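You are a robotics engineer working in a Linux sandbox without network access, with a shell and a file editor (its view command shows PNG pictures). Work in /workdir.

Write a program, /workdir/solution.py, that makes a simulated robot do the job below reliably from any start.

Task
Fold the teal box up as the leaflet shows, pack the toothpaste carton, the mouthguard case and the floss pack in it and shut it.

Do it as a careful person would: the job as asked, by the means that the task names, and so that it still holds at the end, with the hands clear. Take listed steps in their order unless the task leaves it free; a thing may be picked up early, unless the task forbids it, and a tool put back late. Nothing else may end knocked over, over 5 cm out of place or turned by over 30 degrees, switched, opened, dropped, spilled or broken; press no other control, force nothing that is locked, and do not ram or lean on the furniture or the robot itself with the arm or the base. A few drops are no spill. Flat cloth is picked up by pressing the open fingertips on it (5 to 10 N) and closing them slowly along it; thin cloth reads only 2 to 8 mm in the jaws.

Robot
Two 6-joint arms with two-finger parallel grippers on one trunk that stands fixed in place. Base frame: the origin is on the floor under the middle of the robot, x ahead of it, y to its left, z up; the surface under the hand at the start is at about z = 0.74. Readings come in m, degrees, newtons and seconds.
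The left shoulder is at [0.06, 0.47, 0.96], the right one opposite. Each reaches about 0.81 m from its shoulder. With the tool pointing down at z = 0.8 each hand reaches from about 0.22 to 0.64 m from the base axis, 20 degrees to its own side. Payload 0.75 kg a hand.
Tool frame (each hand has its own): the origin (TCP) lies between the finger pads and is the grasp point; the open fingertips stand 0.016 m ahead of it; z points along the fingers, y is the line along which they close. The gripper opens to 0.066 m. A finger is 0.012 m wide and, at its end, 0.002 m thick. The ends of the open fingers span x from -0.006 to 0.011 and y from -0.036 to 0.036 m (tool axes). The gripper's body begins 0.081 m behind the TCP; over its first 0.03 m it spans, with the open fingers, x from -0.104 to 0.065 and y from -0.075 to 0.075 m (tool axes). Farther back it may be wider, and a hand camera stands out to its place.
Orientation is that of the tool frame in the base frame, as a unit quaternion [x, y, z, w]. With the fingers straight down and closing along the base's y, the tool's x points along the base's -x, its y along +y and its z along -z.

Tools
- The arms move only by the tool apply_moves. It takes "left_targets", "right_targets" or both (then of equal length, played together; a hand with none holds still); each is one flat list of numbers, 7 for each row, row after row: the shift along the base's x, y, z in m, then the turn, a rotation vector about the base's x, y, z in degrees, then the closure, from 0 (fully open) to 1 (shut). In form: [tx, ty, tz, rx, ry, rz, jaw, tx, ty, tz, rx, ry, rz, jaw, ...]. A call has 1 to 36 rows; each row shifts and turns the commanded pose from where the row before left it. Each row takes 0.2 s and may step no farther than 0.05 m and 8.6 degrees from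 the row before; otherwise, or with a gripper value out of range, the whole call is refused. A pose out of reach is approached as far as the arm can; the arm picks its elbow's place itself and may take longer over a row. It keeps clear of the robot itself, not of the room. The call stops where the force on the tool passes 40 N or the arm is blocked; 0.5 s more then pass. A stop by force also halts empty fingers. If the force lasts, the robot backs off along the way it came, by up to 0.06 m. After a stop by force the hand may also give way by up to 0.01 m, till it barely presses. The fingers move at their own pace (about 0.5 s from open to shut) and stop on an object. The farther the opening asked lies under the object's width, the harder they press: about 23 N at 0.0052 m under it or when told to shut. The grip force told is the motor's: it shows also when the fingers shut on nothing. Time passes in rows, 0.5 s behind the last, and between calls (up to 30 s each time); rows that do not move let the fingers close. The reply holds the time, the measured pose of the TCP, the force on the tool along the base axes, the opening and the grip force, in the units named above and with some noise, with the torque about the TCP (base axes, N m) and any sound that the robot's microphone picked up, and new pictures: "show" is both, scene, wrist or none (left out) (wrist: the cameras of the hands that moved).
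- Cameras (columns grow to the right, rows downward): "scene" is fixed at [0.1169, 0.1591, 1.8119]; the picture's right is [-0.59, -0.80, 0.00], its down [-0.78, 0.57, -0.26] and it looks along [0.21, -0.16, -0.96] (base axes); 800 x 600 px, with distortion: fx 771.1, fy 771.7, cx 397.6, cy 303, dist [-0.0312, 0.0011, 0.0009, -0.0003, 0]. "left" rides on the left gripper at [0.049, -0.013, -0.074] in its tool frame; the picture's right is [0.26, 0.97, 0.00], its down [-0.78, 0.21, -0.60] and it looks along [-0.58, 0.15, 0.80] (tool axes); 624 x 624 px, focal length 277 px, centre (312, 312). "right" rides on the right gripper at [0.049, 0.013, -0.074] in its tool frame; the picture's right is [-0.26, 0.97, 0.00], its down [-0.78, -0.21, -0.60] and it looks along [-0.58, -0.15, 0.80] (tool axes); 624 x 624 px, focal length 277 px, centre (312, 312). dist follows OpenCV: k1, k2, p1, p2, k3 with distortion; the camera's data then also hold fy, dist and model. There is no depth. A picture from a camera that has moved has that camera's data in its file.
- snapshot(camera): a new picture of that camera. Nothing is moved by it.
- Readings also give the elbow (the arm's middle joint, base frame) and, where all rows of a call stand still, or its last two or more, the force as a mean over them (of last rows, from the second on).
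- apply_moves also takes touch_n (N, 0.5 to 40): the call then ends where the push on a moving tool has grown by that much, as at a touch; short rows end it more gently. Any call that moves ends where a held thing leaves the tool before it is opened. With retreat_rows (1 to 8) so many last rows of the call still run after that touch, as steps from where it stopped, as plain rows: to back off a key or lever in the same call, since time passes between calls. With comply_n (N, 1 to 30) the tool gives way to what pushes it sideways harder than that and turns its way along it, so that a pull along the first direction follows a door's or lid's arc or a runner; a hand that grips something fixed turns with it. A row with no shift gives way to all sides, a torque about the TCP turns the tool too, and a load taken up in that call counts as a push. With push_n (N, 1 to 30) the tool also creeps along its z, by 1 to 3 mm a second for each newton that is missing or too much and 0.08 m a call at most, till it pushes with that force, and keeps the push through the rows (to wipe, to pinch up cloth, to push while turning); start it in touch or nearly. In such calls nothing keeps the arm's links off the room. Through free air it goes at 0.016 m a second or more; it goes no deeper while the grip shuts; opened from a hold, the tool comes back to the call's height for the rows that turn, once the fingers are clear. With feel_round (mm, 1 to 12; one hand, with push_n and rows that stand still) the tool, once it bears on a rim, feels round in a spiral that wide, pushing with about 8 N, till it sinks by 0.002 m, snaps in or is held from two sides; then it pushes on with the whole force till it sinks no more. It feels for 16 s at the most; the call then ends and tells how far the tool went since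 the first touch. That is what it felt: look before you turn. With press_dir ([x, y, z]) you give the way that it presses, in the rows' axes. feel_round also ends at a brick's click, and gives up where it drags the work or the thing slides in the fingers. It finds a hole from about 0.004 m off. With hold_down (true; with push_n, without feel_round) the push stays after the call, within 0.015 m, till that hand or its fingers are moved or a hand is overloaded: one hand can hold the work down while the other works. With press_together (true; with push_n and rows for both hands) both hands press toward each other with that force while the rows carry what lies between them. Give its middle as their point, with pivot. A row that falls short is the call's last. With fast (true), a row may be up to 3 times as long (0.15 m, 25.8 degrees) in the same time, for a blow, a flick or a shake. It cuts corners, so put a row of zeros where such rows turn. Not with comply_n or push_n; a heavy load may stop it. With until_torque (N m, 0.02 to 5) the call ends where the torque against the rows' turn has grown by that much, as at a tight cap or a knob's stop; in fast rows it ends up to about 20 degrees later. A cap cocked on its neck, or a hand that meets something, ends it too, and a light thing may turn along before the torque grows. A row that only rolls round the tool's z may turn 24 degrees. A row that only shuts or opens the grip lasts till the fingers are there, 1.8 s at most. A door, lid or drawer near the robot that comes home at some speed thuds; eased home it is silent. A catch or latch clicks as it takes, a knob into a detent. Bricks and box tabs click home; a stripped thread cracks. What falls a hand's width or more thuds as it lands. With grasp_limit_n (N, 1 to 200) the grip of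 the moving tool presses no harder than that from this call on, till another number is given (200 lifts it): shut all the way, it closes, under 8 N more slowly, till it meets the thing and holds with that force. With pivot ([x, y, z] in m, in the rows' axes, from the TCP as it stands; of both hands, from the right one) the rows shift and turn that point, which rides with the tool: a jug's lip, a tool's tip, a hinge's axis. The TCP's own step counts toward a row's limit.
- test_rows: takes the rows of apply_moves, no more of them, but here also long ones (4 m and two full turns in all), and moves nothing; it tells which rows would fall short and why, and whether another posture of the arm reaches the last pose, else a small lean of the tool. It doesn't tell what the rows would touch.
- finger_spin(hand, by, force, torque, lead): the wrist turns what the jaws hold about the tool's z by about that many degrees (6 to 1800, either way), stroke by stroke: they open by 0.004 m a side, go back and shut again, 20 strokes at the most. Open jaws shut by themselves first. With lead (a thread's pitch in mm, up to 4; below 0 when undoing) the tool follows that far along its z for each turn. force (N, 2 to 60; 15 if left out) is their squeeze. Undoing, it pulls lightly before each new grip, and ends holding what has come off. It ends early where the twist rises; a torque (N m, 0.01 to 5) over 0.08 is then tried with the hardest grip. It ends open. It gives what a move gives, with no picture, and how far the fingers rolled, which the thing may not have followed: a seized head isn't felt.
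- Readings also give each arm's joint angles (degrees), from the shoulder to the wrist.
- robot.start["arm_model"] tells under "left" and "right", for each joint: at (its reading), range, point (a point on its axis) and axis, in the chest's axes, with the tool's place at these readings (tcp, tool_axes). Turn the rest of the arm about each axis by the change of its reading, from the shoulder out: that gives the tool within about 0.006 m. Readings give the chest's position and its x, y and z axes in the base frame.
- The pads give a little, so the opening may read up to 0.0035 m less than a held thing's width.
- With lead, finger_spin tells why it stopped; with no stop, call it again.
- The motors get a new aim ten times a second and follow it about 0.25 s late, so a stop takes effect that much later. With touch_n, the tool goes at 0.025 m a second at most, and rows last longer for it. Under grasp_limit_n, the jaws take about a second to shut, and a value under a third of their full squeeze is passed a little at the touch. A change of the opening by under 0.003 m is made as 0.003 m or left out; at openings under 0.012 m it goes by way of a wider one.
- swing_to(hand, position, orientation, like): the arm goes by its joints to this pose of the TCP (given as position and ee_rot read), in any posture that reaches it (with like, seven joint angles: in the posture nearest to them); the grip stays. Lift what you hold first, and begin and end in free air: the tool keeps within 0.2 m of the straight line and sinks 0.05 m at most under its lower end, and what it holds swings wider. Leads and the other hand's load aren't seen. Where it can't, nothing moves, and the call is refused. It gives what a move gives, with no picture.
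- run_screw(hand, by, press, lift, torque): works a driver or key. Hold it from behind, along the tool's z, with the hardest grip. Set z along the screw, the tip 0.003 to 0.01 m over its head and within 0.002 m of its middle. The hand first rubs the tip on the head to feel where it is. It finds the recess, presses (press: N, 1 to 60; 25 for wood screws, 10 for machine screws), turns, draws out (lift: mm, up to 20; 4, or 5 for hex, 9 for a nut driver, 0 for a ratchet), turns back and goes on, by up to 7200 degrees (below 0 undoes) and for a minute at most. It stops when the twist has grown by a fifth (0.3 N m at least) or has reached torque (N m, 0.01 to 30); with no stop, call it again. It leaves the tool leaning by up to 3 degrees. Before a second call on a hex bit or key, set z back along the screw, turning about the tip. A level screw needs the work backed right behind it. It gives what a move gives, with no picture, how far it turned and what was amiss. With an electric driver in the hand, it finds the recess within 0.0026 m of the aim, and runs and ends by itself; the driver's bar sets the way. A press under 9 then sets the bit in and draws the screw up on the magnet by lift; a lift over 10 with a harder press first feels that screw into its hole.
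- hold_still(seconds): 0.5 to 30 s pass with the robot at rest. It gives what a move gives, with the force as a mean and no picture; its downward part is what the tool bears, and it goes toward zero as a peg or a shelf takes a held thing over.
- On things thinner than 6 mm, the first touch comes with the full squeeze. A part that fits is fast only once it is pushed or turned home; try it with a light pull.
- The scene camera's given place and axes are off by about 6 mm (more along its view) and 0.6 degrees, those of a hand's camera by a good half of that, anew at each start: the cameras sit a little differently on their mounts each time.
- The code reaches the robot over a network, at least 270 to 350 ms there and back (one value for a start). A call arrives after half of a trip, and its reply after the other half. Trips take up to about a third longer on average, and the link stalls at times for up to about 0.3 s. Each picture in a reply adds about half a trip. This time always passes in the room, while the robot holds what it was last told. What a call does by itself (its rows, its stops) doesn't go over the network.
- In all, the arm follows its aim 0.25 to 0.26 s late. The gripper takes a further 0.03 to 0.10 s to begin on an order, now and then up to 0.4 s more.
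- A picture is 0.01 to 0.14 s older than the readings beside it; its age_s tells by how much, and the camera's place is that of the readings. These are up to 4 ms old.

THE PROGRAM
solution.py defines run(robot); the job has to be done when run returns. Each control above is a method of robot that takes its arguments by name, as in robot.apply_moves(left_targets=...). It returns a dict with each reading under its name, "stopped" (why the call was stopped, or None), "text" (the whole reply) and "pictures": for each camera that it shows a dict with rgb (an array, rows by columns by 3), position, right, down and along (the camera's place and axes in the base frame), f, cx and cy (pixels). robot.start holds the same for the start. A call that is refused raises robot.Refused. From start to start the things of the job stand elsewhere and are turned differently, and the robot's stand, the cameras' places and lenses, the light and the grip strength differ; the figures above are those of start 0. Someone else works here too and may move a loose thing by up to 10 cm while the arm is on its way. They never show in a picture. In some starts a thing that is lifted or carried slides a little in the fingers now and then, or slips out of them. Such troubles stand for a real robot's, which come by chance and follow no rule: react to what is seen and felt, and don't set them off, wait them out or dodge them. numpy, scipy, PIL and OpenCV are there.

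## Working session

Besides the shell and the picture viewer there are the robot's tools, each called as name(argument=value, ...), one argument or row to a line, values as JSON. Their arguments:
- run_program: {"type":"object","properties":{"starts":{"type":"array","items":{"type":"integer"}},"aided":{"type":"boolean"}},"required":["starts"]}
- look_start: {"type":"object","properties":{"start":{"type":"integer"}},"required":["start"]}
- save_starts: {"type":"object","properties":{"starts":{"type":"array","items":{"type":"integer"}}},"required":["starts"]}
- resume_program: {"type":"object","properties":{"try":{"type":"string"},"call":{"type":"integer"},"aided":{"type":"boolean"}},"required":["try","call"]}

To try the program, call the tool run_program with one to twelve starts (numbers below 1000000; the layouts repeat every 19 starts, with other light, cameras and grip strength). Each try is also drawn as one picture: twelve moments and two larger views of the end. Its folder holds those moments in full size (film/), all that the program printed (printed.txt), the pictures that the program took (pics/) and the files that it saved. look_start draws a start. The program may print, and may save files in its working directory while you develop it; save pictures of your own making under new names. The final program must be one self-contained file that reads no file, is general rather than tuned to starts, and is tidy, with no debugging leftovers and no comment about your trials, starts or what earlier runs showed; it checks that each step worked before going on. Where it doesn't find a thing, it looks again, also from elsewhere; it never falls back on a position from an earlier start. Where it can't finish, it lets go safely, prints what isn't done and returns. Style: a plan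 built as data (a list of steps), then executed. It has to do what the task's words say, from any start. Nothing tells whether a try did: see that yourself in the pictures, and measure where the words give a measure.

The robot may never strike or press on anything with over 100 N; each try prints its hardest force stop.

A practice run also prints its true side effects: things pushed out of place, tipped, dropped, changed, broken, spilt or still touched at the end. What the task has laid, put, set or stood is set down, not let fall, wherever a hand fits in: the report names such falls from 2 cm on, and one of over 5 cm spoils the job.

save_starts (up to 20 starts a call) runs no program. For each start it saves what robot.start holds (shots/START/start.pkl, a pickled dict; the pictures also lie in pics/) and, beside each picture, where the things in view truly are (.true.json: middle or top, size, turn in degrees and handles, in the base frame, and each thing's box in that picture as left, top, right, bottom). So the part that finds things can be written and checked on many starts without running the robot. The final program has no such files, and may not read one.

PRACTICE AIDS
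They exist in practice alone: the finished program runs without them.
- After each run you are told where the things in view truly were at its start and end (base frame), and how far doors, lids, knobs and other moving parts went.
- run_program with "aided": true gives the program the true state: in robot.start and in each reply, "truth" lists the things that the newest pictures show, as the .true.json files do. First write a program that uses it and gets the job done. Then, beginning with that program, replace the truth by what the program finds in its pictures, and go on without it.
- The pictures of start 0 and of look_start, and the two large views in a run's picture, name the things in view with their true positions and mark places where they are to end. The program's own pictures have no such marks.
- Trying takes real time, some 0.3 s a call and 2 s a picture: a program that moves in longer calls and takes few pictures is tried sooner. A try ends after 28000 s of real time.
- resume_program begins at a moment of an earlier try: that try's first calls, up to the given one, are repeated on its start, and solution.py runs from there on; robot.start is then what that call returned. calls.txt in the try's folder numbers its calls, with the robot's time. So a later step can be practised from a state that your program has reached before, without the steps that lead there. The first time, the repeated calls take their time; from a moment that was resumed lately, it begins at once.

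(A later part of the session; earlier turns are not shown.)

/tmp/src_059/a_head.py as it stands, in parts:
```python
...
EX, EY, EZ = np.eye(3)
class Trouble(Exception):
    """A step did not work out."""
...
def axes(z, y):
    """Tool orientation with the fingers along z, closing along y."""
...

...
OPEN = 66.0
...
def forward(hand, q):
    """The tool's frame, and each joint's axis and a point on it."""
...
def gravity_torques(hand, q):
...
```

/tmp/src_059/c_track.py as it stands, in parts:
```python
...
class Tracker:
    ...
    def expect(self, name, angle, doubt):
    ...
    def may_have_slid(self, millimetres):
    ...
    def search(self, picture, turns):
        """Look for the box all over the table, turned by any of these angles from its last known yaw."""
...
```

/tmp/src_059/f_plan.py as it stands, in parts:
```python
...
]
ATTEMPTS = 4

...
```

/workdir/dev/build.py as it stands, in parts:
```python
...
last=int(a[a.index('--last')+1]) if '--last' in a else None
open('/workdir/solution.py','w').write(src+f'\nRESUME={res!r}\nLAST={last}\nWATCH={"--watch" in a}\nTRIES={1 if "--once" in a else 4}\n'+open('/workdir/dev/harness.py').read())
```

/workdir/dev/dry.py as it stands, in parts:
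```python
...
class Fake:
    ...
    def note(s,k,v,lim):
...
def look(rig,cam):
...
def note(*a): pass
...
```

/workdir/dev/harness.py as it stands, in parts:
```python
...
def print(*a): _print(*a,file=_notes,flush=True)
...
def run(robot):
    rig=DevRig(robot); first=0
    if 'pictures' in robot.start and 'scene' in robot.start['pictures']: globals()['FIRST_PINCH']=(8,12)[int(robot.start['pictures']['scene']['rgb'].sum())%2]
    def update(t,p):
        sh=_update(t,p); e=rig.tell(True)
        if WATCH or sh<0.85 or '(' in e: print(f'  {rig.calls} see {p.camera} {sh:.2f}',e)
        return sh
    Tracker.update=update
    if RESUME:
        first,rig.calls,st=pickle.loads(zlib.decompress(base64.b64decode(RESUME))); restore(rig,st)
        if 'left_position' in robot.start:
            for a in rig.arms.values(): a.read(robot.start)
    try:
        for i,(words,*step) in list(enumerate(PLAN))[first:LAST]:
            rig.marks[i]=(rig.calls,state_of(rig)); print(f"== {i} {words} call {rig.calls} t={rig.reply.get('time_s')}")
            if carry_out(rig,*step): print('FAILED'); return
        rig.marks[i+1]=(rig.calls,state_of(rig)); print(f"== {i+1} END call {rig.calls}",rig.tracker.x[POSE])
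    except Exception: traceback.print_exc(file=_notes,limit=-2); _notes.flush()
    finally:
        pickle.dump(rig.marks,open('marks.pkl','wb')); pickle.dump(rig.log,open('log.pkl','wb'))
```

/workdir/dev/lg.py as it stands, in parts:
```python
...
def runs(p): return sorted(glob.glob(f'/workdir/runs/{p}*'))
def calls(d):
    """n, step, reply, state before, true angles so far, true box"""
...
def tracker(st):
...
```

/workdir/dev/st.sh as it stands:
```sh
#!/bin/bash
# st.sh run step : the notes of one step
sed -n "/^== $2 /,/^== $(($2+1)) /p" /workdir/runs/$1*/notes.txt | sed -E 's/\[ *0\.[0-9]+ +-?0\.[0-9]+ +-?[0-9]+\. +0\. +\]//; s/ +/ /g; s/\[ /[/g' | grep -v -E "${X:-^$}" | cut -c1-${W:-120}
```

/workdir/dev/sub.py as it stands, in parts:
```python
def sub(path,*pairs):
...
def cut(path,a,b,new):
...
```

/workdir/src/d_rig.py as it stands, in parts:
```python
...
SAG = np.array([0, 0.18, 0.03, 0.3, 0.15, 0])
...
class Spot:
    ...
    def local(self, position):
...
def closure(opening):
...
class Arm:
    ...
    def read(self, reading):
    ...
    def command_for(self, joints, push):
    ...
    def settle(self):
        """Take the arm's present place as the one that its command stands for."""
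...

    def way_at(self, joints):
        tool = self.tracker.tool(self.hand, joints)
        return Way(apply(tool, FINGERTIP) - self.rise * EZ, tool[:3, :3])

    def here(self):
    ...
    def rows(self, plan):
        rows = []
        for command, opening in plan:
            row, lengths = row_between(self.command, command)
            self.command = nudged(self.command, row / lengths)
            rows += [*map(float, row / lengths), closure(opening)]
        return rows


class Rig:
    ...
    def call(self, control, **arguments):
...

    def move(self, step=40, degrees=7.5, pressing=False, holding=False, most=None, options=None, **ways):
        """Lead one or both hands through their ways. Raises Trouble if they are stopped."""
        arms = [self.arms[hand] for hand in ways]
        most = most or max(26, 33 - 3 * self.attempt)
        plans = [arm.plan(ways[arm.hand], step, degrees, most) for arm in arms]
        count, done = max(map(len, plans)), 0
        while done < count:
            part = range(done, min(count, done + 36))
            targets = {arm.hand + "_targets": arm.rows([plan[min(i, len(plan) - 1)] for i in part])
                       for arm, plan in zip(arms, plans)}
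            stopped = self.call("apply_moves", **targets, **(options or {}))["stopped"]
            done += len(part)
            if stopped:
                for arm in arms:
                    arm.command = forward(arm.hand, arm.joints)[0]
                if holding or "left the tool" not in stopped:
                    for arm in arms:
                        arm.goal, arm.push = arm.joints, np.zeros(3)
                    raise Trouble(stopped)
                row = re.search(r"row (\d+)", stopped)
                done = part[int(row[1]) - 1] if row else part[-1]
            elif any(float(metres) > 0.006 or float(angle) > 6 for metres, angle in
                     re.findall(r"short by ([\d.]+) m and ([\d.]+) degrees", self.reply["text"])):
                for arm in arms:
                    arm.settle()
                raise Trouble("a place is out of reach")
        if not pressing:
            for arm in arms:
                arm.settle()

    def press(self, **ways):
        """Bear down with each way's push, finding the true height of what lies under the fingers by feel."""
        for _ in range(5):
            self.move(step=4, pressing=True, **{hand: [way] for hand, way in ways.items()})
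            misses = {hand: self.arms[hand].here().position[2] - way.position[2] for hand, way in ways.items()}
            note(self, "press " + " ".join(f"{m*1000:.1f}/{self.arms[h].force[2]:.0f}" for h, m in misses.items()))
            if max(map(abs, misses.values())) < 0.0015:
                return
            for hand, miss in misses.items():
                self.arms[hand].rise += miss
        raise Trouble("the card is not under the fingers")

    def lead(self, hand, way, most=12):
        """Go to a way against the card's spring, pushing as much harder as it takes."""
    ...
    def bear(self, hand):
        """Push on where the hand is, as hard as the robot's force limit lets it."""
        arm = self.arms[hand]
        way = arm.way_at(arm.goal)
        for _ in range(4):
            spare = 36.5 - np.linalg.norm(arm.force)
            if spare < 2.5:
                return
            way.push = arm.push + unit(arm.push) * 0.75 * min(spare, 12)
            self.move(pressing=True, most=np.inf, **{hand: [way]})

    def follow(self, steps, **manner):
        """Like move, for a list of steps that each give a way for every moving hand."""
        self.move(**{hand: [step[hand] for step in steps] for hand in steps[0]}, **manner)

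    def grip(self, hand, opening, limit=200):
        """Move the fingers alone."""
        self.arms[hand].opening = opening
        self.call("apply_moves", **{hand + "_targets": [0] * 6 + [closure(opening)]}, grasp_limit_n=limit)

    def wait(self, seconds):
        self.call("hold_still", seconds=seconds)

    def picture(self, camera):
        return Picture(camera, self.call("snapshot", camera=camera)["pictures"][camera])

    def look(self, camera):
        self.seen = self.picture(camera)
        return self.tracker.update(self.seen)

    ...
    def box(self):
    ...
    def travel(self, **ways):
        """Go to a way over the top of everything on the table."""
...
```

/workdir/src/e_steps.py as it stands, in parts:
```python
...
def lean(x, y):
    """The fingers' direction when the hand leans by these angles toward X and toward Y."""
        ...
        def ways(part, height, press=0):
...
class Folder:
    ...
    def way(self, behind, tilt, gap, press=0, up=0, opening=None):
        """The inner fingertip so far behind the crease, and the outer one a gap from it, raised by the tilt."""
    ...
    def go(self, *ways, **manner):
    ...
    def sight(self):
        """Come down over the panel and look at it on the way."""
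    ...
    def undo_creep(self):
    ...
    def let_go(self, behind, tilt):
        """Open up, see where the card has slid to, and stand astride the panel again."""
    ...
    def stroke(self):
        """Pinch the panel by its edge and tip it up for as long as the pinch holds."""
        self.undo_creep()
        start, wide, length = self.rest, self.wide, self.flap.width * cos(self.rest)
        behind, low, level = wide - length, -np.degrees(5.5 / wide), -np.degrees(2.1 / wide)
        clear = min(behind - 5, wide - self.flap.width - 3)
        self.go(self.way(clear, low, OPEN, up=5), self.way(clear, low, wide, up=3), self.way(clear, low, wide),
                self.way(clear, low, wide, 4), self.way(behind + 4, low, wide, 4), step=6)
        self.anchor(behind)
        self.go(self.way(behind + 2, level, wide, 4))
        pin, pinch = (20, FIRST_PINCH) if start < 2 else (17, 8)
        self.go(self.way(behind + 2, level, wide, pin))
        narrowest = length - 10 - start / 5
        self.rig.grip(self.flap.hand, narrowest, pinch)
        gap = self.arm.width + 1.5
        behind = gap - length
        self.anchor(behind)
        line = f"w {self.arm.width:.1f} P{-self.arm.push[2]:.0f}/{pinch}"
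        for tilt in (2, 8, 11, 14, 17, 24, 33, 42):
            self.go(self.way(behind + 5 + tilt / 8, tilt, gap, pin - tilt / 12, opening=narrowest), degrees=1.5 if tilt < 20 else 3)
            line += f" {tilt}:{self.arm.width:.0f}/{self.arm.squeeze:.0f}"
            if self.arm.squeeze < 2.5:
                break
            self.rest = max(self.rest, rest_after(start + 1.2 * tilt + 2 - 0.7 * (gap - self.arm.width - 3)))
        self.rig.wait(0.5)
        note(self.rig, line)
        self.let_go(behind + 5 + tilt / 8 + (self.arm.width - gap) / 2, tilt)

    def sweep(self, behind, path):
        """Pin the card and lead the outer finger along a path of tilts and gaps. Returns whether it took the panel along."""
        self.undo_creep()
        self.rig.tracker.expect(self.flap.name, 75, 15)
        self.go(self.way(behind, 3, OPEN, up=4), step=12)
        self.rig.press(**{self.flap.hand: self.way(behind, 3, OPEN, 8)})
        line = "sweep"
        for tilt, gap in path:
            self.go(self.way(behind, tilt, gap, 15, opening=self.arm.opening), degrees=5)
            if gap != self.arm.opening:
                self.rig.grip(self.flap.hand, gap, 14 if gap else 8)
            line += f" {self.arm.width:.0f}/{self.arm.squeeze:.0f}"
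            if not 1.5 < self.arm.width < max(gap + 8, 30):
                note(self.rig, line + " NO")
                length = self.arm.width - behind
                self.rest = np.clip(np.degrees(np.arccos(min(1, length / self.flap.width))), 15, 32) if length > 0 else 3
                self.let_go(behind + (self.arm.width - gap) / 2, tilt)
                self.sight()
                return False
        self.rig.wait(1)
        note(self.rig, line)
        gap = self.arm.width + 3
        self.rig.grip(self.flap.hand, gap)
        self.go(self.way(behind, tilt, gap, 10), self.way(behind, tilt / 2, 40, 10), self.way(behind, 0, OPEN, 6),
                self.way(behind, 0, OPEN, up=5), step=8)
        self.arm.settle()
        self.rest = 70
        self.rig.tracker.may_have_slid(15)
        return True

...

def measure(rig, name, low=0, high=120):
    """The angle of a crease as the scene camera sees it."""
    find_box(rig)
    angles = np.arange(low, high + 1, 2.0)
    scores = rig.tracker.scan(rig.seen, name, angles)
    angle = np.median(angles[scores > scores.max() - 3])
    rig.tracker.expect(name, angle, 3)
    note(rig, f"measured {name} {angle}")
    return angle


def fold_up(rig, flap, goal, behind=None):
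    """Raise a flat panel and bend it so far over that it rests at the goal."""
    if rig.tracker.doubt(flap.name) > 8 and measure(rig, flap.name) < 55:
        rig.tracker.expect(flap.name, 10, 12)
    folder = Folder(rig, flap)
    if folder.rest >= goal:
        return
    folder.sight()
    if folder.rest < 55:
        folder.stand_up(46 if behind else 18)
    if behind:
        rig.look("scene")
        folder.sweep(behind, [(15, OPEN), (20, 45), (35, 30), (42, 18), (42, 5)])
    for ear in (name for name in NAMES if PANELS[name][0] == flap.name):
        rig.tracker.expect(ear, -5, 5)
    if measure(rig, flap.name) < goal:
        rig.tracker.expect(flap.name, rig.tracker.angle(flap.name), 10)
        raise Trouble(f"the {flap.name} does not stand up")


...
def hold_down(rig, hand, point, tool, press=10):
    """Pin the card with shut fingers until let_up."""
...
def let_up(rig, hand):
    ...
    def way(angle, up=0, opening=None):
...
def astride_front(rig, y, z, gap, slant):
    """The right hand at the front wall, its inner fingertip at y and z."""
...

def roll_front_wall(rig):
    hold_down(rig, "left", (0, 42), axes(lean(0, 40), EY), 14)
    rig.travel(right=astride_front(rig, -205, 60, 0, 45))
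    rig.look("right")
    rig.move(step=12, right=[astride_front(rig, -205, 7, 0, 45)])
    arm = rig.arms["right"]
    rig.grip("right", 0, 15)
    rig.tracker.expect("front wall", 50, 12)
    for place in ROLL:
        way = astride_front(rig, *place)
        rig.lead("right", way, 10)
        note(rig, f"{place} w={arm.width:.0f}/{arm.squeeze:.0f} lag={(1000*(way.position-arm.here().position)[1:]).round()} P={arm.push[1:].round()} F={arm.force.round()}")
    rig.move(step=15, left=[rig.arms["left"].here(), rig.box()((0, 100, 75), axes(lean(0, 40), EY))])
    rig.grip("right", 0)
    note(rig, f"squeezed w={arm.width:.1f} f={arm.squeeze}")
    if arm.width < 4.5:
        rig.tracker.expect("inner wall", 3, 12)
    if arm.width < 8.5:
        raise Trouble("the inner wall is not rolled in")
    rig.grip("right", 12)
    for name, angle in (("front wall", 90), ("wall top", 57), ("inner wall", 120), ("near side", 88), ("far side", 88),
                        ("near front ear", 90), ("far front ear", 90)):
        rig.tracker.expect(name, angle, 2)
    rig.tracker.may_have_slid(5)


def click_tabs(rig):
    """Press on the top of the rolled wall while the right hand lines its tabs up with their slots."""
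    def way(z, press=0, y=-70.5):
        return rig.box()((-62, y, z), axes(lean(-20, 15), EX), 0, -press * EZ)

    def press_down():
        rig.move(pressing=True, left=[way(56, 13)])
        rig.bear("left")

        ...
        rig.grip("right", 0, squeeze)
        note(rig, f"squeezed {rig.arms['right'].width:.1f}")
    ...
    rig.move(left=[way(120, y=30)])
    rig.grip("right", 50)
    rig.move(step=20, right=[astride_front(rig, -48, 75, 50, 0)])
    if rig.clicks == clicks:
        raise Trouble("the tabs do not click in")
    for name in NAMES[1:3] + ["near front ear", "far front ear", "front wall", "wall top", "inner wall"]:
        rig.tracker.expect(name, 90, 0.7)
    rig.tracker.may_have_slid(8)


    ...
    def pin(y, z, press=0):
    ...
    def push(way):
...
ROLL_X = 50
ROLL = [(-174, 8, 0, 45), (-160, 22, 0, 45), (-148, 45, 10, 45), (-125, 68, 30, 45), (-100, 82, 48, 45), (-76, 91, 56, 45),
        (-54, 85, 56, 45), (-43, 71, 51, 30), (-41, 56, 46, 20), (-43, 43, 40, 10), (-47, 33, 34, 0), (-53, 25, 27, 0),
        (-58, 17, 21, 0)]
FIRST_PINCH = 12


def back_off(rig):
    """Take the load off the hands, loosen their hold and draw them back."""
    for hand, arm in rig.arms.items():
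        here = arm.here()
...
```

```bash
cd /workdir && cp -r src /tmp/src_060 && cat dev/sub.py && cat > /tmp/e.py <<'E'
exec(open('/workdir/dev/sub.py').read())
R='/workdir/src/d_rig.py'; S='/workdir/src/e_steps.py'
sub(R,('''    def way_at(self, joints):''','''    def slacken(self):
        """The robot has dropped its push, so the command is the one that just holds the arm where it is."""
        self.command = forward(self.hand, self.joints - SAG * gravity_torques(self.hand, self.joints))[0]

    def hold(self):
        """A plan that stays at the goal with the push that is wanted there."""
        return [(self.command_for(self.goal, self.push), self.opening)]

    def way_at(self, joints):'''),
("rows += [*map(float, row / lengths), closure(opening)]","rows += [*map(float, np.round(row / lengths, 7)), closure(opening)]"))
cut(R,'    def move(self, step=40','    def press(self','''    def play(self, plans, holding=False, **options):
        """Send each hand's planned rows. Raises Trouble if they are stopped, unless only card has slipped."""
        done = 0
        while part := range(done, min(max(map(len, plans.values())), done + 36)):
            targets = {hand + "_targets": self.arms[hand].rows([plan[min(i, len(plan) - 1)] for i in part])
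                       for hand, plan in plans.items()}
            stopped = self.call("apply_moves", **targets, **options)["stopped"]
            done, options = part.stop, {}
            if stopped and "left the tool" in stopped and not holding:
                row = re.search(r"row (\\d+)", stopped)
                done = part[int(row[1]) - 1 if row else -1]
                for hand, arm in self.arms.items():
                    arm.slacken()
                    plans.setdefault(hand, arm.hold())
            elif stopped:
                for arm in self.arms.values():
                    arm.slack = np.zeros(6)
                    arm.settle()
                raise Trouble(stopped)
            elif any(float(metres) > 0.006 or float(angle) > 8 for metres, angle in
                     re.findall(r"short by ([\\d.]+) m and ([\\d.]+) degrees", self.reply["text"])):
                for hand in plans:
                    self.arms[hand].settle()
                raise Trouble("a place is out of reach")

    def move(self, step=40, degrees=7.5, pressing=False, holding=False, most=None, options=None, **ways):
        """Lead one or both hands through their ways."""
        most = most or max(25, 32 - 2 * self.attempt)
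        self.play({hand: self.arms[hand].plan(ways[hand], step, degrees, most) for hand in ways}, holding, **(options or {}))
        if not pressing:
            for hand in ways:
                self.arms[hand].settle()

''')
cut(R,'    def grip(self','    def picture(self','''    def grip(self, hand, opening, limit=200):
        """Move the fingers alone. If the robot drops its push as they let go, take it up again."""
        arm = self.arms[hand]
        force, arm.opening = np.linalg.norm(arm.force), opening
        self.play({hand: [(arm.command, opening)]}, grasp_limit_n=limit)
        if arm.push.any() and np.linalg.norm(arm.force) < min(5, force - 3):
            note(self, "dropped")
            arm.slacken()
            self.play({hand: arm.hold() * 2})

    def wait(self, seconds):
        self.call("hold_still", seconds=seconds)

''')
cut(S,'    def sweep(self','def measure(','''    def pin(self, behind):
        self.undo_creep()
        self.rig.tracker.expect(self.flap.name, 75, 15)
        self.go(self.way(behind, 3, OPEN, up=4), step=12)
        self.rig.press(**{self.flap.hand: self.way(behind, 3, OPEN, 8)})

    def unpin(self, behind, tilt):
        """Give the crease a moment to set, and let the panel spring back."""
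        self.rig.wait(1)
        gap = self.arm.width + 3
        self.rig.grip(self.flap.hand, gap)
        self.go(self.way(behind, tilt, gap, 10), self.way(behind, tilt / 2, 40, 10), self.way(behind, 0, OPEN, 6),
                self.way(behind, 0, OPEN, up=5), step=8)
        self.arm.settle()
        self.rest = 70
        self.rig.tracker.may_have_slid(15)

    def sweep(self, bend, behind=8):
        """Draw the panel upright with the outer finger and bend it on. Returns whether it came along."""
        self.pin(behind)
        line = "sweep"
        for gap in (44, 26, 7, 0, 7):
            self.go(self.way(behind, 0, gap, 15, opening=self.arm.opening), degrees=5)
            self.rig.grip(self.flap.hand, gap, 14 if gap else 8)
            line += f" {self.arm.width:.0f}/{self.arm.squeeze:.0f}"
            if not 1.5 < self.arm.width < max(gap + 8, 30):
                note(self.rig, line + " NO")
                length = self.arm.width - behind
                self.rest = np.clip(np.degrees(np.arccos(min(1, length / self.flap.width))), 15, 32) if length > 0 else 3
                self.let_go(behind + (self.arm.width - gap) / 2, 0)
                self.sight()
                return False
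        self.go(self.way(behind, bend, gap, 15), degrees=5)
        note(self.rig, line + f" {self.arm.width:.0f}/{self.arm.squeeze:.0f}")
        self.unpin(behind, bend)
        return True

    def stand_up(self, bend):
        """Stroke the panel until it is steep enough to be swept upright."""
        for count in range(1, 13):
            ripe = self.rest >= 18 or count % 4 == 0
            self.stroke()
            if ripe and self.sweep(bend):
                return
        raise Trouble(f"the {self.flap.name} does not lift")

    def bend_over(self, behind):
        """Lay the raised panel over until it is nearly flat on the card behind its crease."""
        self.pin(behind)
        line = "over"
        for tilt, gap in ((15, OPEN), (20, 45), (35, 30), (42, 18), (42, 5)):
            self.go(self.way(behind, tilt, gap, 15), step=4, degrees=4, options={"grasp_limit_n": 14})
            line += f" {self.arm.width:.0f}/{self.arm.squeeze:.0f}/P{-self.arm.push[2]:.0f}"
        note(self.rig, line)
        self.unpin(behind, tilt)


''')
sub(S,("folder.sweep(behind, [(15, OPEN), (20, 45), (35, 30), (42, 18), (42, 5)])","folder.bend_over(behind)"),
("        self.rig.wait(0.5)\n        note(self.rig, line)","        self.rig.wait(0.5)\n        note(self.rig, line)"))
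E
python3 /tmp/e.py; cat > /tmp/q2.py <<'E'
import glob,re,collections
C=collections.defaultdict(list)
for d in sorted(glob.glob('/workdir/runs/060*')):
    step=None; first=True
    for l in open(d+'/notes.txt'):
        if l.startswith('=='): step=int(l.split()[1]); first=True; n=0
        m=re.search(r' w ([\d.]+) P(\d+)/(\d+) (.*)',l)
        if m and first:
            first=False; a=re.search(r'(ns|fs|inner|flap|nw|fw)=(\d+)',l); C[(step,m[3])].append((m[2],len(re.findall(r'\d+:\d+/',l)),a and int(a[2])))
for k in sorted(C): print(k,C[k])
E
python3 /tmp/q2.py; X='see|press' W=150 dev/st.sh 060_start119 4
```

```text
def sub(path,*pairs):
    path='/workdir/'+path; s=open(path).read()
    for a,b in pairs:
        assert s.count(a)==1,(path,a,s.count(a))
        s=s.replace(a,b)
    open(path,'w').write(s)
def cut(path,a,b,new):
    path='/workdir/'+path; s=open(path).read(); assert s.count(a)==1,a
    i=s.index(a); j=s.index(b,i) if b else len(s); open(path,'w').write(s[:i]+new+s[j:])
(4, '12') [('20', 6, 8), ('20', 7, 14), ('20', 4, 2), ('20', 2, None), ('20', 6, 6)]
(4, '8') [('20', 6, 8), ('20', 5, 3), ('20', 3, None), ('20', 7, 16), ('20', 4, 2), ('20', 4, 3), ('20', 4, 2)]
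(5, '12') [('19', 3, None), ('20', 6, 8), ('20', 6, 6), ('20', 6, 7), ('20', 8, 17)]
(5, '8') [('20', 6, 5), ('20', 8, 51), ('19', 8, 51), ('19', 6, 5), ('20', 6, 6), ('20', 8, 50), ('20', 6, 6)]
(8, '12') [('20', 8, 11), ('20', 8, 10), ('20', 8, 12), ('20', 8, 10)]
(8, '8') [('20', 8, 9), ('19', 8, 8), ('20', 8, 37), ('15', 8, None), ('20', 8, 11), ('20', 8, 37), ('20', 8, 10)]
(10, '12') [('20', 6, 9)]
(10, '8') [('20', 6, 7)]
(11, '12') [('20', 6, 10)]
(11, '8') [('20', 7, 18)]
(12, '12') [('19', 8, 15)]
(12, '8') [('20', 8, 56)]
== 4 fold the far side up call 70 t=None
 99 w 65.3 P20/8 2:65/8 8:65/6 11:64/6 14:44/0 fs=2
 103 rest 3 
 115 w 65.0 P17/8 2:65/6 8:64/5 11:64/9 14:64/8 17:63/6 24:62/7 33:56/0 fs=16
 119 rest 14 
 132 w 60.6 P17/8 2:60/8 8:59/4 11:59/9 14:59/8 17:58/6 24:55/6 33:48/10 42:47/8 fs=57
 136 rest 31 fs=29
 136 crept 
 160 w 62.3 P17/8 2:60/5 8:55/5 11:48/5 14:37/3 17:30/1 fs=79
 164 rest 31 fs=41
177 STOP stopped in row 10 (left hand): the force on the tool passed its limit at 41 N (the readings are from after the stop); the commanded pose is n
 177 TROUBLE stopped in row 10 (left hand): the force on the tool passed its limit at 41 N (t ['fold_up', 'stand_up', 'sweep'] fs=116
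 191 measured far side 63.0 fs=63
 208 sweep 66/0 45/0 29/0 17/4 14/9 fs=143 ffe=-14 fbe=-14
 212 measured far side 87.0 fs=83 ffe=-2 fbe=-2
== 5 fold the near side up call 212 t=NoneTraceback (most recent call last):
  File "/tmp/e.py", line 3, in <module>
    sub(R,('''    def way_at(self, joints):''','''    def slacken(self):
    ~~~^^^^^^^^^^^^^^^^^^^^^^^^^^^^^^^^^^^^^^^^^^^^^^^^^^^^^^^^^^^^^^^^^
            """The robot has dropped its push, so the command is the one that just holds the arm where it is."""
            ^^^^^^^^^^^^^^^^^^^^^^^^^^^^^^^^^^^^^^^^^^^^^^^^^^^^^^^^^^^^^^^^^^^^^^^^^^^^^^^^^^^^^^^^^^^^^^^^^^^^
    ...<6 lines>...
        def way_at(self, joints):'''),
        ^^^^^^^^^^^^^^^^^^^^^^^^^^^^^^
    ("rows += [*map(float, row / lengths), closure(opening)]","rows += [*map(float, np.round(row / lengths, 7)), closure(opening)]"))
    ^^^^^^^^^^^^^^^^^^^^^^^^^^^^^^^^^^^^^^^^^^^^^^^^^^^^^^^^^^^^^^^^^^^^^^^^^^^^^^^^^^^^^^^^^^^^^^^^^^^^^^^^^^^^^^^^^^^^^^^^^^^^^^^^^
  File "<string>", line 2, in sub
FileNotFoundError: [Errno 2] No such file or directory: '/workdir//workdir/src/d_rig.py'
```

```bash
cd /workdir && sed -i "s#'/workdir/src/#'src/#g" /tmp/e.py && python3 /tmp/e.py && cat > /tmp/e2.py <<'E'
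exec(open('/workdir/dev/sub.py').read())
S='src/e_steps.py'
sub(S,("        pin, pinch = (20, FIRST_PINCH) if start < 2 else (17, 8)\n","        pin = 20 if start < 2 else 17\n"),
("narrowest, pinch)","narrowest, 8)"),("P{-self.arm.push[2]:.0f}/{pinch}","P{-self.arm.push[2]:.0f}"),("FIRST_PINCH = 12\n",""))
cut(S,'def roll_front_wall','def click_tabs','''def on_floor(rig, y, z, press=0):
    return rig.box()((0, y, z), axes(lean(0, 40), EY), 0, -press * EZ)


def roll_front_wall(rig):
    """Scoop the wall up with one finger and draw its inner part down over the ears with the other."""
    arm, rolled_before = rig.arms["right"], rig.tracker.angle("wall top") > 20
    start, *path = (FROM_ABOVE if rolled_before else FROM_BELOW) + ROLL_IN
    hold_down(rig, "left", (0, 42), axes(lean(0, 40), EY), 14)
    rig.travel(right=astride_front(rig, start[0], start[1] + 50, *start[2:]))
    rig.look("right")
    rig.move(step=12, right=[astride_front(rig, *start)])
    rig.grip("right", start[2], 15)
    rig.tracker.expect("front wall", 50, 12)
    for place in path:
        way = astride_front(rig, *place)
        rig.lead("right", way, 10)
        if place in ROLL_IN:
            rig.tracker.expect("wall top", 30, 12)
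        note(rig, f"{place} w={arm.width:.0f}/{arm.squeeze:.0f} lag={(1000*(way.position-arm.here().position)[1:]).round()} P={arm.push[1:].round()} F={arm.force.round()}")
    rig.move(step=15, left=[rig.arms["left"].here(), on_floor(rig, 100, 75)])
    rig.grip("right", 0)
    note(rig, f"squeezed w={arm.width:.1f} f={arm.squeeze}")
    if not 7.7 < arm.width < 31:
        rig.tracker.expect("wall top", 5, 12)
        rig.tracker.expect("inner wall", 35 if arm.width > 4.5 else 3, 12)
        raise Trouble("the inner wall is not rolled in")
    rig.grip("right", 12)
    for name, angle in (("front wall", 90), ("wall top", 57), ("inner wall", 120), ("near side", 88), ("far side", 88),
                        ("near front ear", 90), ("far front ear", 90)):
        rig.tracker.expect(name, angle, 2)
    rig.tracker.may_have_slid(5)


def leave_front_wall(rig):
    """Draw the right hand out of a wall that springs open, with the box pinned so that it doesn't come along."""
    _, y, z = rig.box().local(rig.arms["right"].here().position)
    if y > -95 and z < 65:
        if rig.box().local(rig.arms["left"].here().position)[2] > 20:
            let_up(rig, "left")
            rig.travel(left=on_floor(rig, 42, 70))
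        rig.move(step=15, left=[on_floor(rig, 42, 12)])
        rig.press(left=on_floor(rig, 42, 4, 10))
        rig.move(step=10, degrees=5, right=[astride_front(rig, *place) for place in ROLL_OUT if place[1] > z])
        let_up(rig, "left")
    for name in ("front wall", "wall top", "inner wall"):
        rig.tracker.expect(name, min(rig.tracker.angle(name), 50), 12)


''')
sub(S,('''    rig.grip("right", 50)
    rig.move(step=20, right=[astride_front(rig, -48, 75, 50, 0)])
    if rig.clicks == clicks:
        raise Trouble("the tabs do not click in")
''','''    if rig.clicks == clicks:
        raise Trouble("the tabs do not click in")
    rig.grip("right", 50)
    rig.move(step=20, right=[astride_front(rig, -48, 75, 50, 0)])
'''),
('''            rig.tracker.expect("front wall", 50, 12)
            raise
''','''            leave_front_wall(rig)
            raise
'''))
cut(S,'ROLL = [','\n\ndef back_off','''FROM_BELOW = [(-205, 7, 0, 45), (-174, 8, 0, 45), (-160, 22, 0, 45), (-148, 45, 10, 45), (-125, 68, 30, 45),
              (-100, 82, 48, 45), (-76, 91, 56, 45), (-54, 85, 56, 45), (-44, 71, 50, 30)]
FROM_ABOVE = [(-100, 88, 62, 45), (-68, 86, 62, 45), (-39, 86, 62, 45)]
ROLL_IN = [(-43, 56, 44, 20), (-44, 43, 39, 10), (-47, 33, 34, 0), (-53, 25, 27, 0), (-58, 17, 21, 0)]
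ROLL_OUT = [(-47, 33, 34, 0), (-44, 56, 43, 20), (-39, 86, 62, 45), (-68, 86, 62, 45), (-100, 100, 62, 45), (-100, 140, 62, 45)]
''')
sub('dev/harness.py',("""    if 'pictures' in robot.start and 'scene' in robot.start['pictures']: globals()['FIRST_PINCH']=(8,12)[int(robot.start['pictures']['scene']['rgb'].sum())%2]\n""",""))
sub('src/f_plan.py',("ATTEMPTS = 4","ATTEMPTS = 6"))
sub('dev/build.py',("else 4}","else 6}"))
E
python3 /tmp/e2.py; grep -n "def click_tabs" -A 42 src/e_steps.py | head -5; for r in 060_start119 060_start123; do X='see|^ ?[0-9]+ \(-1' W=140 dev/st.sh $r 9 | head -30; done
```

```text
386:def click_tabs(rig):
387-    """Press on the top of the rolled wall while the right hand lines its tabs up with their slots."""
388-    def way(z, press=0, y=-70.5):
389-        return rig.box()((-62, y, z), axes(lean(-20, 15), EX), 0, -press * EZ)
390-
== 9 roll the front wall over the ears and click it in call 503 t=980.9
 523 (-76, 91, 56, 45) w=56/0 lag=[-1. -2.] P=[-2. 5.] F=[-7. -7. 4.] front=74
 526 (-54, 85, 56, 45) w=57/0 lag=[-3. -3.] P=[-3. 2.] F=[-3. -2. 7.] nfe=90 ffe=90 front=90
 527 (-43, 71, 51, 30) w=51/0 lag=[1. -1.] P=[-3. 2.] F=[-13. -12. 5.] nfe=98 ffe=100 front=92 top=14 inner=52
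 529 (-41, 56, 46, 20) w=46/0 lag=[1. -3.] P=[-0. -1.] F=[-6. -8. 7.] ffe=99 inner=72
 530 (-43, 43, 40, 10) w=40/0 lag=[0. -3.] P=[-0. -1.] F=[-10. -15. 5.] nfe=93 ffe=94 inner=95
 533 (-47, 33, 34, 0) w=34/3 lag=[-0. -6.] P=[2. -3.] F=[-0. -1. 11.] nfe=91 ffe=91 top=12 inner=109
 536 (-53, 25, 27, 0) w=28/7 lag=[1. -3.] P=[4. -9.] F=[-7. -10. 17.] ns=85 fs=85 front=90 top=23 inner=118
537 STOP stopped in row 1 (right hand): the held thing left the tool; the commanded pose is now the measured one
539 STOP stopped in row 1 (right hand): the held thing left the tool; the commanded pose is now the measured one
541 STOP stopped in row 1 (right hand): the held thing left the tool; the commanded pose is now the measured one
 542 (-58, 17, 21, 0) w=21/4 lag=[1. -4.] P=[5. -8.] F=[4. 1. 9.] ns=87 fs=87 top=32 inner=124
543 STOP stopped in row 4 (right hand): the held thing left the tool; the commanded pose is now the measured one
 545 squeezed w=10.4 f=27.1 top=49
553 STOP stopped in row 1 (right hand): the held thing left the tool; the commanded pose is now the measured one
 558 bore [0. 0. -28.792] [1. -8.1 35.3] top=70 inner=106
 560 squeezed 8.4 top=66 inner=114
 565 bore [0. 0. -28.541] [-0.3 -2.6 37.7] top=71 inner=106
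 567 squeezed 8.4 top=65 inner=115
571 HEARD click, click
 573 bore [0. 0. -30.5] [-0.1 -0.5 36.2] ns=90 fs=90 top=94 inner=86
== 10 crease the lid's flap call 579 t=None
== 9 roll the front wall over the ears and click it in call 480 t=942.3
 498 (-76, 91, 56, 45) w=56/0 lag=[2. 1.] P=[3. -1.] F=[-10. -10. 5.] front=76 inner=35
 499 (-54, 85, 56, 45) w=56/0 lag=[0. -0.] P=[3. -1.] F=[-11. -10. 7.] nfe=90 ffe=91 front=90
 500 (-43, 71, 51, 30) w=52/0 lag=[1. -2.] P=[3. -1.] F=[-12. -14. 4.] nfe=106 ffe=100 top=15 inner=52
 503 (-41, 56, 46, 20) w=46/0 lag=[-1. -1.] P=[1. -2.] F=[-3. -6. 6.] nfe=96 ffe=94 top=17 inner=77
 504 (-43, 43, 40, 10) w=40/0 lag=[-1. -2.] P=[1. -2.] F=[-10. -14. 6.] nfe=92 ffe=92 inner=96
 507 (-47, 33, 34, 0) w=35/3 lag=[-1. -3.] P=[2. -7.] F=[1. -2. 14.] fs=83 inner=110
 509 (-53, 25, 27, 0) w=30/11 lag=[-1. -3.] P=[2. -8.] F=[3. 1. 17.] fs=85 top=25 inner=116
 511 (-58, 17, 21, 0) w=23/6 lag=[2. 2.] P=[2. -10.] F=[1. -3. 14.] ns=87 fs=87 nfe=90 ffe=90 top=41 inner=120
512 STOP stopped in row 3 (right hand): the held thing left the tool; the commanded pose is now the measured one
 514 squeezed w=8.9 f=18.9 top=55 inner=123
 524 bore [0. 0. -21.448] [-3.8 7.5 35.6] [0.356 0.018 0. 4. ] ns=88 fs=88 top=70 inner=107 back=-2
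 526 squeezed 8.9 [0.356 0.019 1. 1. ] inner=111
529 HEARD click, click
 530 bore [0. 0. -21.617] [-1.4 1.3 34.6] [0.356 0.018 1. 1. ] top=90 inner=90
== 10 crease the lid's flap call 536 t=None
```

```bash
cd /workdir && cat > /tmp/e2.py <<'E'
exec(open('/workdir/dev/sub.py').read())
S='src/e_steps.py'
sub(S,('''    _, y, z = rig.box().local(rig.arms["right"].here().position)
''','''    for name in ("front wall", "wall top", "inner wall"):
        rig.tracker.expect(name, min(rig.tracker.angle(name), 50), 12)
    _, y, z = rig.box().local(rig.arms["right"].here().position)
'''),('''        let_up(rig, "left")
    for name in ("front wall", "wall top", "inner wall"):
        rig.tracker.expect(name, min(rig.tracker.angle(name), 50), 12)
''','''        let_up(rig, "left")
'''))
sub('src/d_rig.py',('''            self.move(pressing=True, most=np.inf, **{hand: [way]})
''','''            try:
                self.move(pressing=True, most=np.inf, **{hand: [way]})
            except Trouble:
                return
'''))
E
python3 /tmp/e2.py; for r in 114 119 121 123 131 120; do echo "## $r"; awk '/^==/{s=$2} (s<4||(s>13&&s<17)) && /grasp|holds|TROUBLE|down|STOP/' runs/060_start$r/notes.txt | sed -E 's/ +/ /g; s/stopped in //; s/; the commanded.*//' | cut -c1-110 | grep -B2 -A1 TROUBLE; done
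```

```text
## 114
 34 holds 55.2 8.3 [ 0.332 0.114 -10. 0. ]
36 STOP row 5 (right hand): the held thing left the tool
 36 TROUBLE row 5 (right hand): the held thing left the tool
 46 grasp mouthguard case (0, 0) 0 [ 0.42 -0.44 0. ] [ 0.332 0.114 -10. 0. ]
## 119
 10 grasp toothpaste carton (0, 0) 0 [ 0.53 -0.39 90. ] [ 0.314 0.15 -32. 0. ]
 12 TROUBLE the toothpaste carton has moved ['set_aside', 'carry'] [ 0.314 0.15 -32. 0. ]
 22 grasp toothpaste carton (0, 0) 0 [ 0.53 -0.39 90. ] [ 0.314 0.15 -32. 0. ]
--
 984 holds 33.3 7.2 [ 0.351 -0.015 1. 0. ]
986 STOP row 5 (right hand): the held thing left the tool
 986 TROUBLE row 5 (right hand): the held thing left the tool
 997 grasp toothpaste carton (0, 0) 0 [0.346 0.025 0.79 ] [ 0.351 -0.015 1. 0. ]
## 121
 37 down 55.2 9.0 lag [ 1.364 1.557 -2.394] [0.266 0.201 6. 0. ]
 46 grasp floss pack (14, 0) 270 [ 0.3 -0.33 90. ] [0.266 0.201 6. 0. ]
 50 TROUBLE the floss pack has moved ['set_aside', 'carry'] [0.266 0.201 6. 0. ]
 60 grasp floss pack (21, -6) 270 [ 0.52 -0.51 0. ] [0.266 0.201 6. 0. ]
 66 holds 50.1 6.6 [0.266 0.201 6. 0. ]
68 STOP row 6 (right hand): the held thing left the tool
 68 TROUBLE row 6 (right hand): the held thing left the tool
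 78 grasp floss pack (21, -6) 270 [ 0.52 -0.51 0. ] [0.266 0.201 6. 0. ]
## 123
 10 grasp toothpaste carton (0, 0) 180 [ 0.53 -0.39 90. ] [ 0.318 0.246 -23. 0. ]
 14 TROUBLE the toothpaste carton has moved ['set_aside', 'carry'] [ 0.318 0.246 -23. 0. ]
 24 grasp toothpaste carton (0, -20) 180 [ 0.42 -0.44 0. ] [ 0.318 0.246 -23. 0. ]
## 131
 34 holds 54.9 8.5 [0.3 0.05 7. 0. ]
 37 down 54.9 8.6 lag [ 1.303 0.803 -0.992] [0.3 0.05 7. 0. ]
 44 TROUBLE the floss pack is not where it was ['set_aside', 'carry'] [0.3 0.05 7. 0. ]
 49 TROUBLE the floss pack is not where it was ['set_aside', 'carry'] [0.3 0.05 7. 0. ]
 56 grasp floss pack (21, 0) 270 [ 0.54 -0.3 0. ] [0.3 0.05 7. 0. ]
59 STOP row 4 (right hand): the force on the tool passed its limit at 40 N (the readings are from after the st
 59 TROUBLE row 4 (right hand): the force on the tool passed its limit at 40 N (t ['set_aside', 'carry', 'move
 69 grasp floss pack (14, 0) 0 [ 0.54 -0.3 0. ] [0.3 0.05 7. 0. ]
## 120
 46 grasp floss pack (28, -20) 90 [ 0.52 -0.51 0. ] [ 0.455 0.322 -19. 0. ]
 52 holds 30.4 4.6 [ 0.455 0.322 -19. 0. ]
 52 TROUBLE the floss pack is not between the fingers ['set_aside', 'carry'] [ 0.455 0.322 -19. 0. ]
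 62 grasp floss pack (35, -20) 90 [ 0.52 -0.51 0. ] [ 0.455 0.322 -19. 0. ]
```

```bash
cd /workdir && cat src/c_work.py
```

```text
def cuboid(xs, ys, zs):
    return np.array([(x, y, z) for x in xs for y in ys for z in zs]) / 1000


@dataclass
class Thing:
    """Something to pack: its size (mm), its hue, and its place in the box (X, Y and turn)."""
    name: str
    size: tuple
    hue: float
    place: tuple
    labelled: bool = True

    def outlines(self):
        """Points in its own axes whose hulls are its surroundings, its body, its colour and its white label."""
        x, y, z = np.multiply(self.size, (0.5, 0.5, 1))
        around = cuboid((-x - 6, x + 6), (-y - 6, y + 6), (0, z))
        if self.labelled:
            return [around, cuboid((-x, x), (-y, y), (0, z)), cuboid((-x, x), (-y, y), (0.45 * z, z)),
                    cuboid((-x, x), (-y, -0.08 * y), (z,))]
        circle = np.column_stack([cos(np.arange(0, 360, 15)), sin(np.arange(0, 360, 15))])
        ring = np.sign(circle) * np.abs(circle) ** 0.6 * (x, y)
        body = np.array([(*(scale * point), level * z) for point in ring
                         for scale, level in ((0.9, 0.1), (1, 0.35), (1, 0.65), (0.85, 0.95))]) / 1000
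        return [around, body, body]

    def footprint(self, pose):
        return apply(Spot(*pose).frame, self.outlines()[1])


TOOTHPASTE = Thing("toothpaste carton", (118, 34, 27), 358, (0, 42, 0))
MOUTHGUARD = Thing("mouthguard case", (70, 56, 25), 26, (24, -16, 90), labelled=False)
FLOSS = Thing("floss pack", (50, 46, 20), 132, (-42, -13, 0))
THINGS = (TOOTHPASTE, MOUTHGUARD, FLOSS)


class Finder:
    """Fits a thing's outline and colours to a picture."""

    def __init__(self, picture, camera, thing):
        self.picture, self.camera, self.thing, self.outlines = picture, camera, thing, thing.outlines()
        hue, self.saturation, self.value = cv2.split(cv2.cvtColor(picture.rgb.astype(np.float32), cv2.COLOR_RGB2HSV))
        near = np.abs(wrap(hue - thing.hue)) < (24 if thing is FLOSS else 13)
        self.colour = (near & (self.saturation > 0.36) & (self.value > 35)).astype(np.uint8)

    def blobs(self):
        """The middles of the coloured patches of a fitting size, as points over the table."""
        patches = cv2.morphologyEx(self.colour, cv2.MORPH_CLOSE, np.ones((5, 5)))
        _, _, stats, middles = cv2.connectedComponentsWithStats(patches)
        for area, middle in zip(stats[1:, 4], middles[1:]):
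            ray = self.camera[:3, :3] @ [*(middle - self.picture.centre) / self.picture.focal, 1]
            depth = (TABLE + self.thing.size[2] / 1000 - self.camera[2, 3]) / min(ray[2], -1e-3)
            x, y, _ = self.camera[:3, 3] + depth * ray
            share = area * (1000 * depth / self.picture.focal[0]) ** 2 / np.prod(self.thing.size[:2])
            if 0.12 < share < 3 and 0.12 < x < 0.68 and -0.65 < y < 0.3:
                yield x, y

    def fit(self, seeds):
        """The best pose near the seeds, and the share of the thing's colour that shows there."""
        nearby = cuboid(*[np.array([-1, 1]) * (self.thing.size[0] / 2 + 30)] * 2, (0, 30))
        corners = self.picture.project(self.camera, apply(Spot(*seeds[0]).frame, nearby))
        low, high = np.clip([corners.min(0), corners.max(0)], 0, self.colour.shape[::-1]).astype(int)
        if min(high - low) < 12:
            return np.array(seeds[0]), 0
        zoom = 200 / max(high - low)
        colour, saturation, value, clear = (
            cv2.resize(image[low[1]:high[1], low[0]:high[0]].astype(np.float32), None, fx=zoom, fy=zoom)
            for image in (self.colour, self.saturation, self.value, np.maximum(self.picture.clear, self.colour)))
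        ground = np.median(value[clear >= np.median(clear)])
        white = np.clip((value / ground - 1.05) / 0.25, -0.3, 0.7) * (saturation < 0.3)
        glare = (value > 240) * (1 - colour)
        gains = np.array([0 * colour, -0.5 * colour, 0.7 * colour, colour - 0.3 + 0.5 * glare, white - colour]) * clear

        def drawn(pose):
            canvas = np.zeros(colour.shape, np.uint8)
            for label, points in enumerate(self.outlines, 1):
                pixels = (self.picture.project(self.camera, apply(Spot(*pose).frame, points)) - low + 0.5) * zoom - 0.5
                cv2.fillConvexPoly(canvas, cv2.convexHull(np.int32(16 * pixels)), label, shift=4)
            return canvas

        def score(pose):
            return np.take_along_axis(gains, drawn(pose)[None], 0).sum()

        def climb(pose, sizes):
            best = score(pose), tuple(pose)
            for size in sizes:
                last = None
                while best != last:
                    last = best
                    for step in size * np.vstack([np.diag([0.001, 0.001, 2]), -np.diag([0.001, 0.001, 2])]):
                        if (gain := score(best[1] + step)) > best[0]:
                            best = gain, tuple(best[1] + step)
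            return best

        rough = sorted(climb(seed, (6,)) for seed in seeds)[-3:]
        pose = np.array(max(climb(pose, (3, 1.5, 0.7, 0.35)) for _, pose in rough)[1])
        canvas = drawn(pose)
        painted, hidden = colour[canvas == 3], np.maximum(1 - clear, 1.5 * glare)[canvas == 3]
        stray = colour[canvas == 1].sum()
        return pose, (painted.sum() - stray) / max(1, len(painted) - 0.5 * hidden.sum())

    def find(self, known=None):
        """The thing's pose (x, y, yaw), or None if it doesn't show."""
        if known is not None:
            pose, share = self.fit([known])
            if share > 0.5:
                return pose
        turns = range(0, 360 if self.thing.labelled else 180, 20)
        fits = [self.fit([(x, y, yaw) for yaw in turns]) for x, y in self.blobs()]
        pose, share = max(fits, key=lambda fit: fit[1], default=(None, 0))
        return pose if share > 0.35 else None
```

```bash
cd /workdir && cat > /tmp/q2.py <<'E'
exec(open('/workdir/dev/lg.py').read())
def show(run,a,b,name):
    print(run)
    for n,s,r,st,k,bx in calls(runs(run)[0]):
        if a<=n<=b:
            t=[t for t in r.get('truth') or [] if t['name'].startswith(name)]
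            print(' ',n,r['args'][0][:5],len(r['args'][1].get('right_targets',[]))//7,np.round(np.array(r.get('right_position',[0,0,0]))*1000),round(r.get('right_grip_width',0)*1000,1),r.get('right_finger_force'),t and (np.round(np.array(t[0]['centre'])*1000).tolist(),t[0]['yaw'],t[0]['tilt']),r.get('heard') or '')
show('060_start114',34,38,'mouth'); show('060_start119',984,988,'tooth'); show('060_start121',66,70,'floss');show('060_start119',9,13,'tooth');show('060_start123',10,15,'tooth'); show('060_start121',47,51,'floss')
E
python3 /tmp/q2.py; sed -n '/^== 3 /,/^== 4 /p' runs/060_start131/notes.txt | sed -E 's/ +/ /g'| cut -c1-100 | head -24
```

```text
060_start114
  34 apply 1 [ 487. -256.  758.] 55.2 8.3 ([485.0, -257.0, 753.0], 125.0, 0) 
  35 apply 4 [ 491. -258.  770.] 55.2 8.6 ([489.0, -258.0, 764.0], 126.0, 0) 
  36 apply 12 [ 474. -306.  802.] 36.6 0.0 ([480.0, -251.0, 752.0], 130.0, 0) 
  37 apply 1 [ 475. -305.  809.] 21.7 0.1 ([480.0, -251.0, 752.0], 130.0, 0) 
  38 apply 1 [ 476. -305.  810.] 57.0 0.0 ([480.0, -251.0, 752.0], 130.0, 0) 
060_start119
  984 apply 1 [ 537. -374.  760.] 33.3 7.2 ([537.0, -381.0, 754.0], 91.0, 0) 
  985 apply 4 [ 539. -374.  770.] 33.3 7.6 ([538.0, -382.0, 764.0], 91.0, 0) 
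  986 apply 27 [ 540. -374.  837.] 13.3 0.0 ([539.0, -383.0, 753.0], 91.0, 0) 
  987 apply 1 [ 541. -374.  838.] 0.0 17.5 ([539.0, -383.0, 753.0], 91.0, 0) 
  988 apply 1 [ 541. -374.  839.] 0.0 17.0 ([539.0, -383.0, 753.0], 91.0, 0) 
060_start121
  66 apply 1 [485.  29. 761.] 50.1 6.6 ([484.0, 26.0, 750.0], 109.0, 0) 
  67 apply 9 [484.  27. 767.] 49.9 7.1 ([483.0, 25.0, 756.0], 109.0, 0) 
  68 apply 29 [489. -46. 806.] 27.1 0.0 ([485.0, 23.0, 750.0], 109.0, 0) 
  69 apply 1 [490. -46. 807.] 8.5 0.1 ([485.0, 23.0, 750.0], 109.0, 0) 
  70 apply 1 [490. -45. 808.] 43.5 0.0 ([485.0, 23.0, 750.0], 109.0, 0) 
060_start119
  9 apply 3 [ 450. -308.  882.] 66.1 0.0 ([449.0, -310.0, 753.0], 77.0, 0) 
  10 snaps 0 [0 0 0] 0 None ([449.0, -310.0, 753.0], 77.0, 0) 
  11 apply 5 [ 449. -305.  830.] 53.9 0.0 ([387.0, -352.0, 753.0], 76.0, 0) 
  12 snaps 0 [0 0 0] 0 None ([387.0, -352.0, 753.0], 76.0, 0) 
  13 apply 1 [ 448. -305.  830.] 53.9 0.0 ([387.0, -352.0, 753.0], 76.0, 0) 
060_start123
  10 snaps 0 [0 0 0] 0 None ([321.0, -29.0, 753.0], -113.0, 0) 
  11 apply 5 [325. -29. 831.] 54.0 0.0 ([321.0, -29.0, 753.0], -113.0, 0) 
  12 snaps 0 [0 0 0] 0 None ([321.0, -29.0, 753.0], -113.0, 0) 
  13 apply 3 [323. -33. 795.] 54.0 0.1 ([265.0, -17.0, 754.0], -115.0, 0) 
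  14 snaps 0 [0 0 0] 0 None ([232.0, -10.0, 753.0], -116.0, 0) 
  15 apply 1 [323. -34. 794.] 54.0 0.1 ([232.0, -10.0, 753.0], -116.0, 0) 
060_start121
  47 apply 4 [497. -53. 817.] 65.1 0.0 ([503.0, -56.0, 750.0], 111.0, 0) 
  48 snaps 0 [0 0 0] 0 None ([503.0, -56.0, 750.0], 111.0, 0) 
  49 apply 3 [507. -52. 783.] 65.1 0.1 ([485.0, 25.0, 750.0], 108.0, 0) 
  50 snaps 0 [0 0 0] 0 None ([485.0, 25.0, 750.0], 108.0, 0) 
  51 apply 1 [507. -53. 783.] 65.1 0.0 ([485.0, 25.0, 750.0], 108.0, 0) 
== 3 clear the floss pack away call 40 t=None
 42 scene floss [ 0.689 -0.35 88.3 ] d [ 272. -167.] 121
 42 free 1 [0.3 0.05 7. 0. ]
 44 see right 0.00 d[ 6. -0.4 -0.1]
 44 right floss None
 44 TROUBLE the floss pack is not where it was ['set_aside', 'carry'] [0.3 0.05 7. 0. ]
 47 scene floss [ 0.689 -0.349 90.4 ] d [ 272. -166.] 123
 47 free 1 [0.3 0.05 7. 0. ]
 49 see right 0.00 d[ 6. -0.4 -0.1]
 49 right floss None
 49 TROUBLE the floss pack is not where it was ['set_aside', 'carry'] [0.3 0.05 7. 0. ]
 52 scene floss [ 0.688 -0.35 90.4 ] d [ 271. -167.] 123
 52 free 1 [0.3 0.05 7. 0. ]
 54 see right 0.00 d[ 6.1 -0.4 -0.1]
 54 right floss [ 0.685 -0.352 81.4 ] d [ 268. -169.] 114
 56 see right 0.00 d[ 6.1 -0.4 -0.1]
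 56 right floss [ 0.687 -0.352 82.8 ] d [ 270. -169.] 116
 56 grasp floss pack (21, 0) 270 [ 0.54 -0.3 0. ] [0.3 0.05 7. 0. ]
 58 see right 0.00 d[ 6.1 -0.4 -0.1]
 58 right floss [ 0.696 -0.352 82.8 ] d [ 279. -169.] 116
59 STOP stopped in row 4 (right hand): the force on the tool passed its limit at 40 N (the readings 
 59 TROUBLE stopped in row 4 (right hand): the force on the tool passed its limit at 40 N (t ['set_a
 65 scene floss [ 0.421 -0.184 326.3 ] d [ 4. -1.] -1
 65 free 1 [0.3 0.05 7. 0. ]
```

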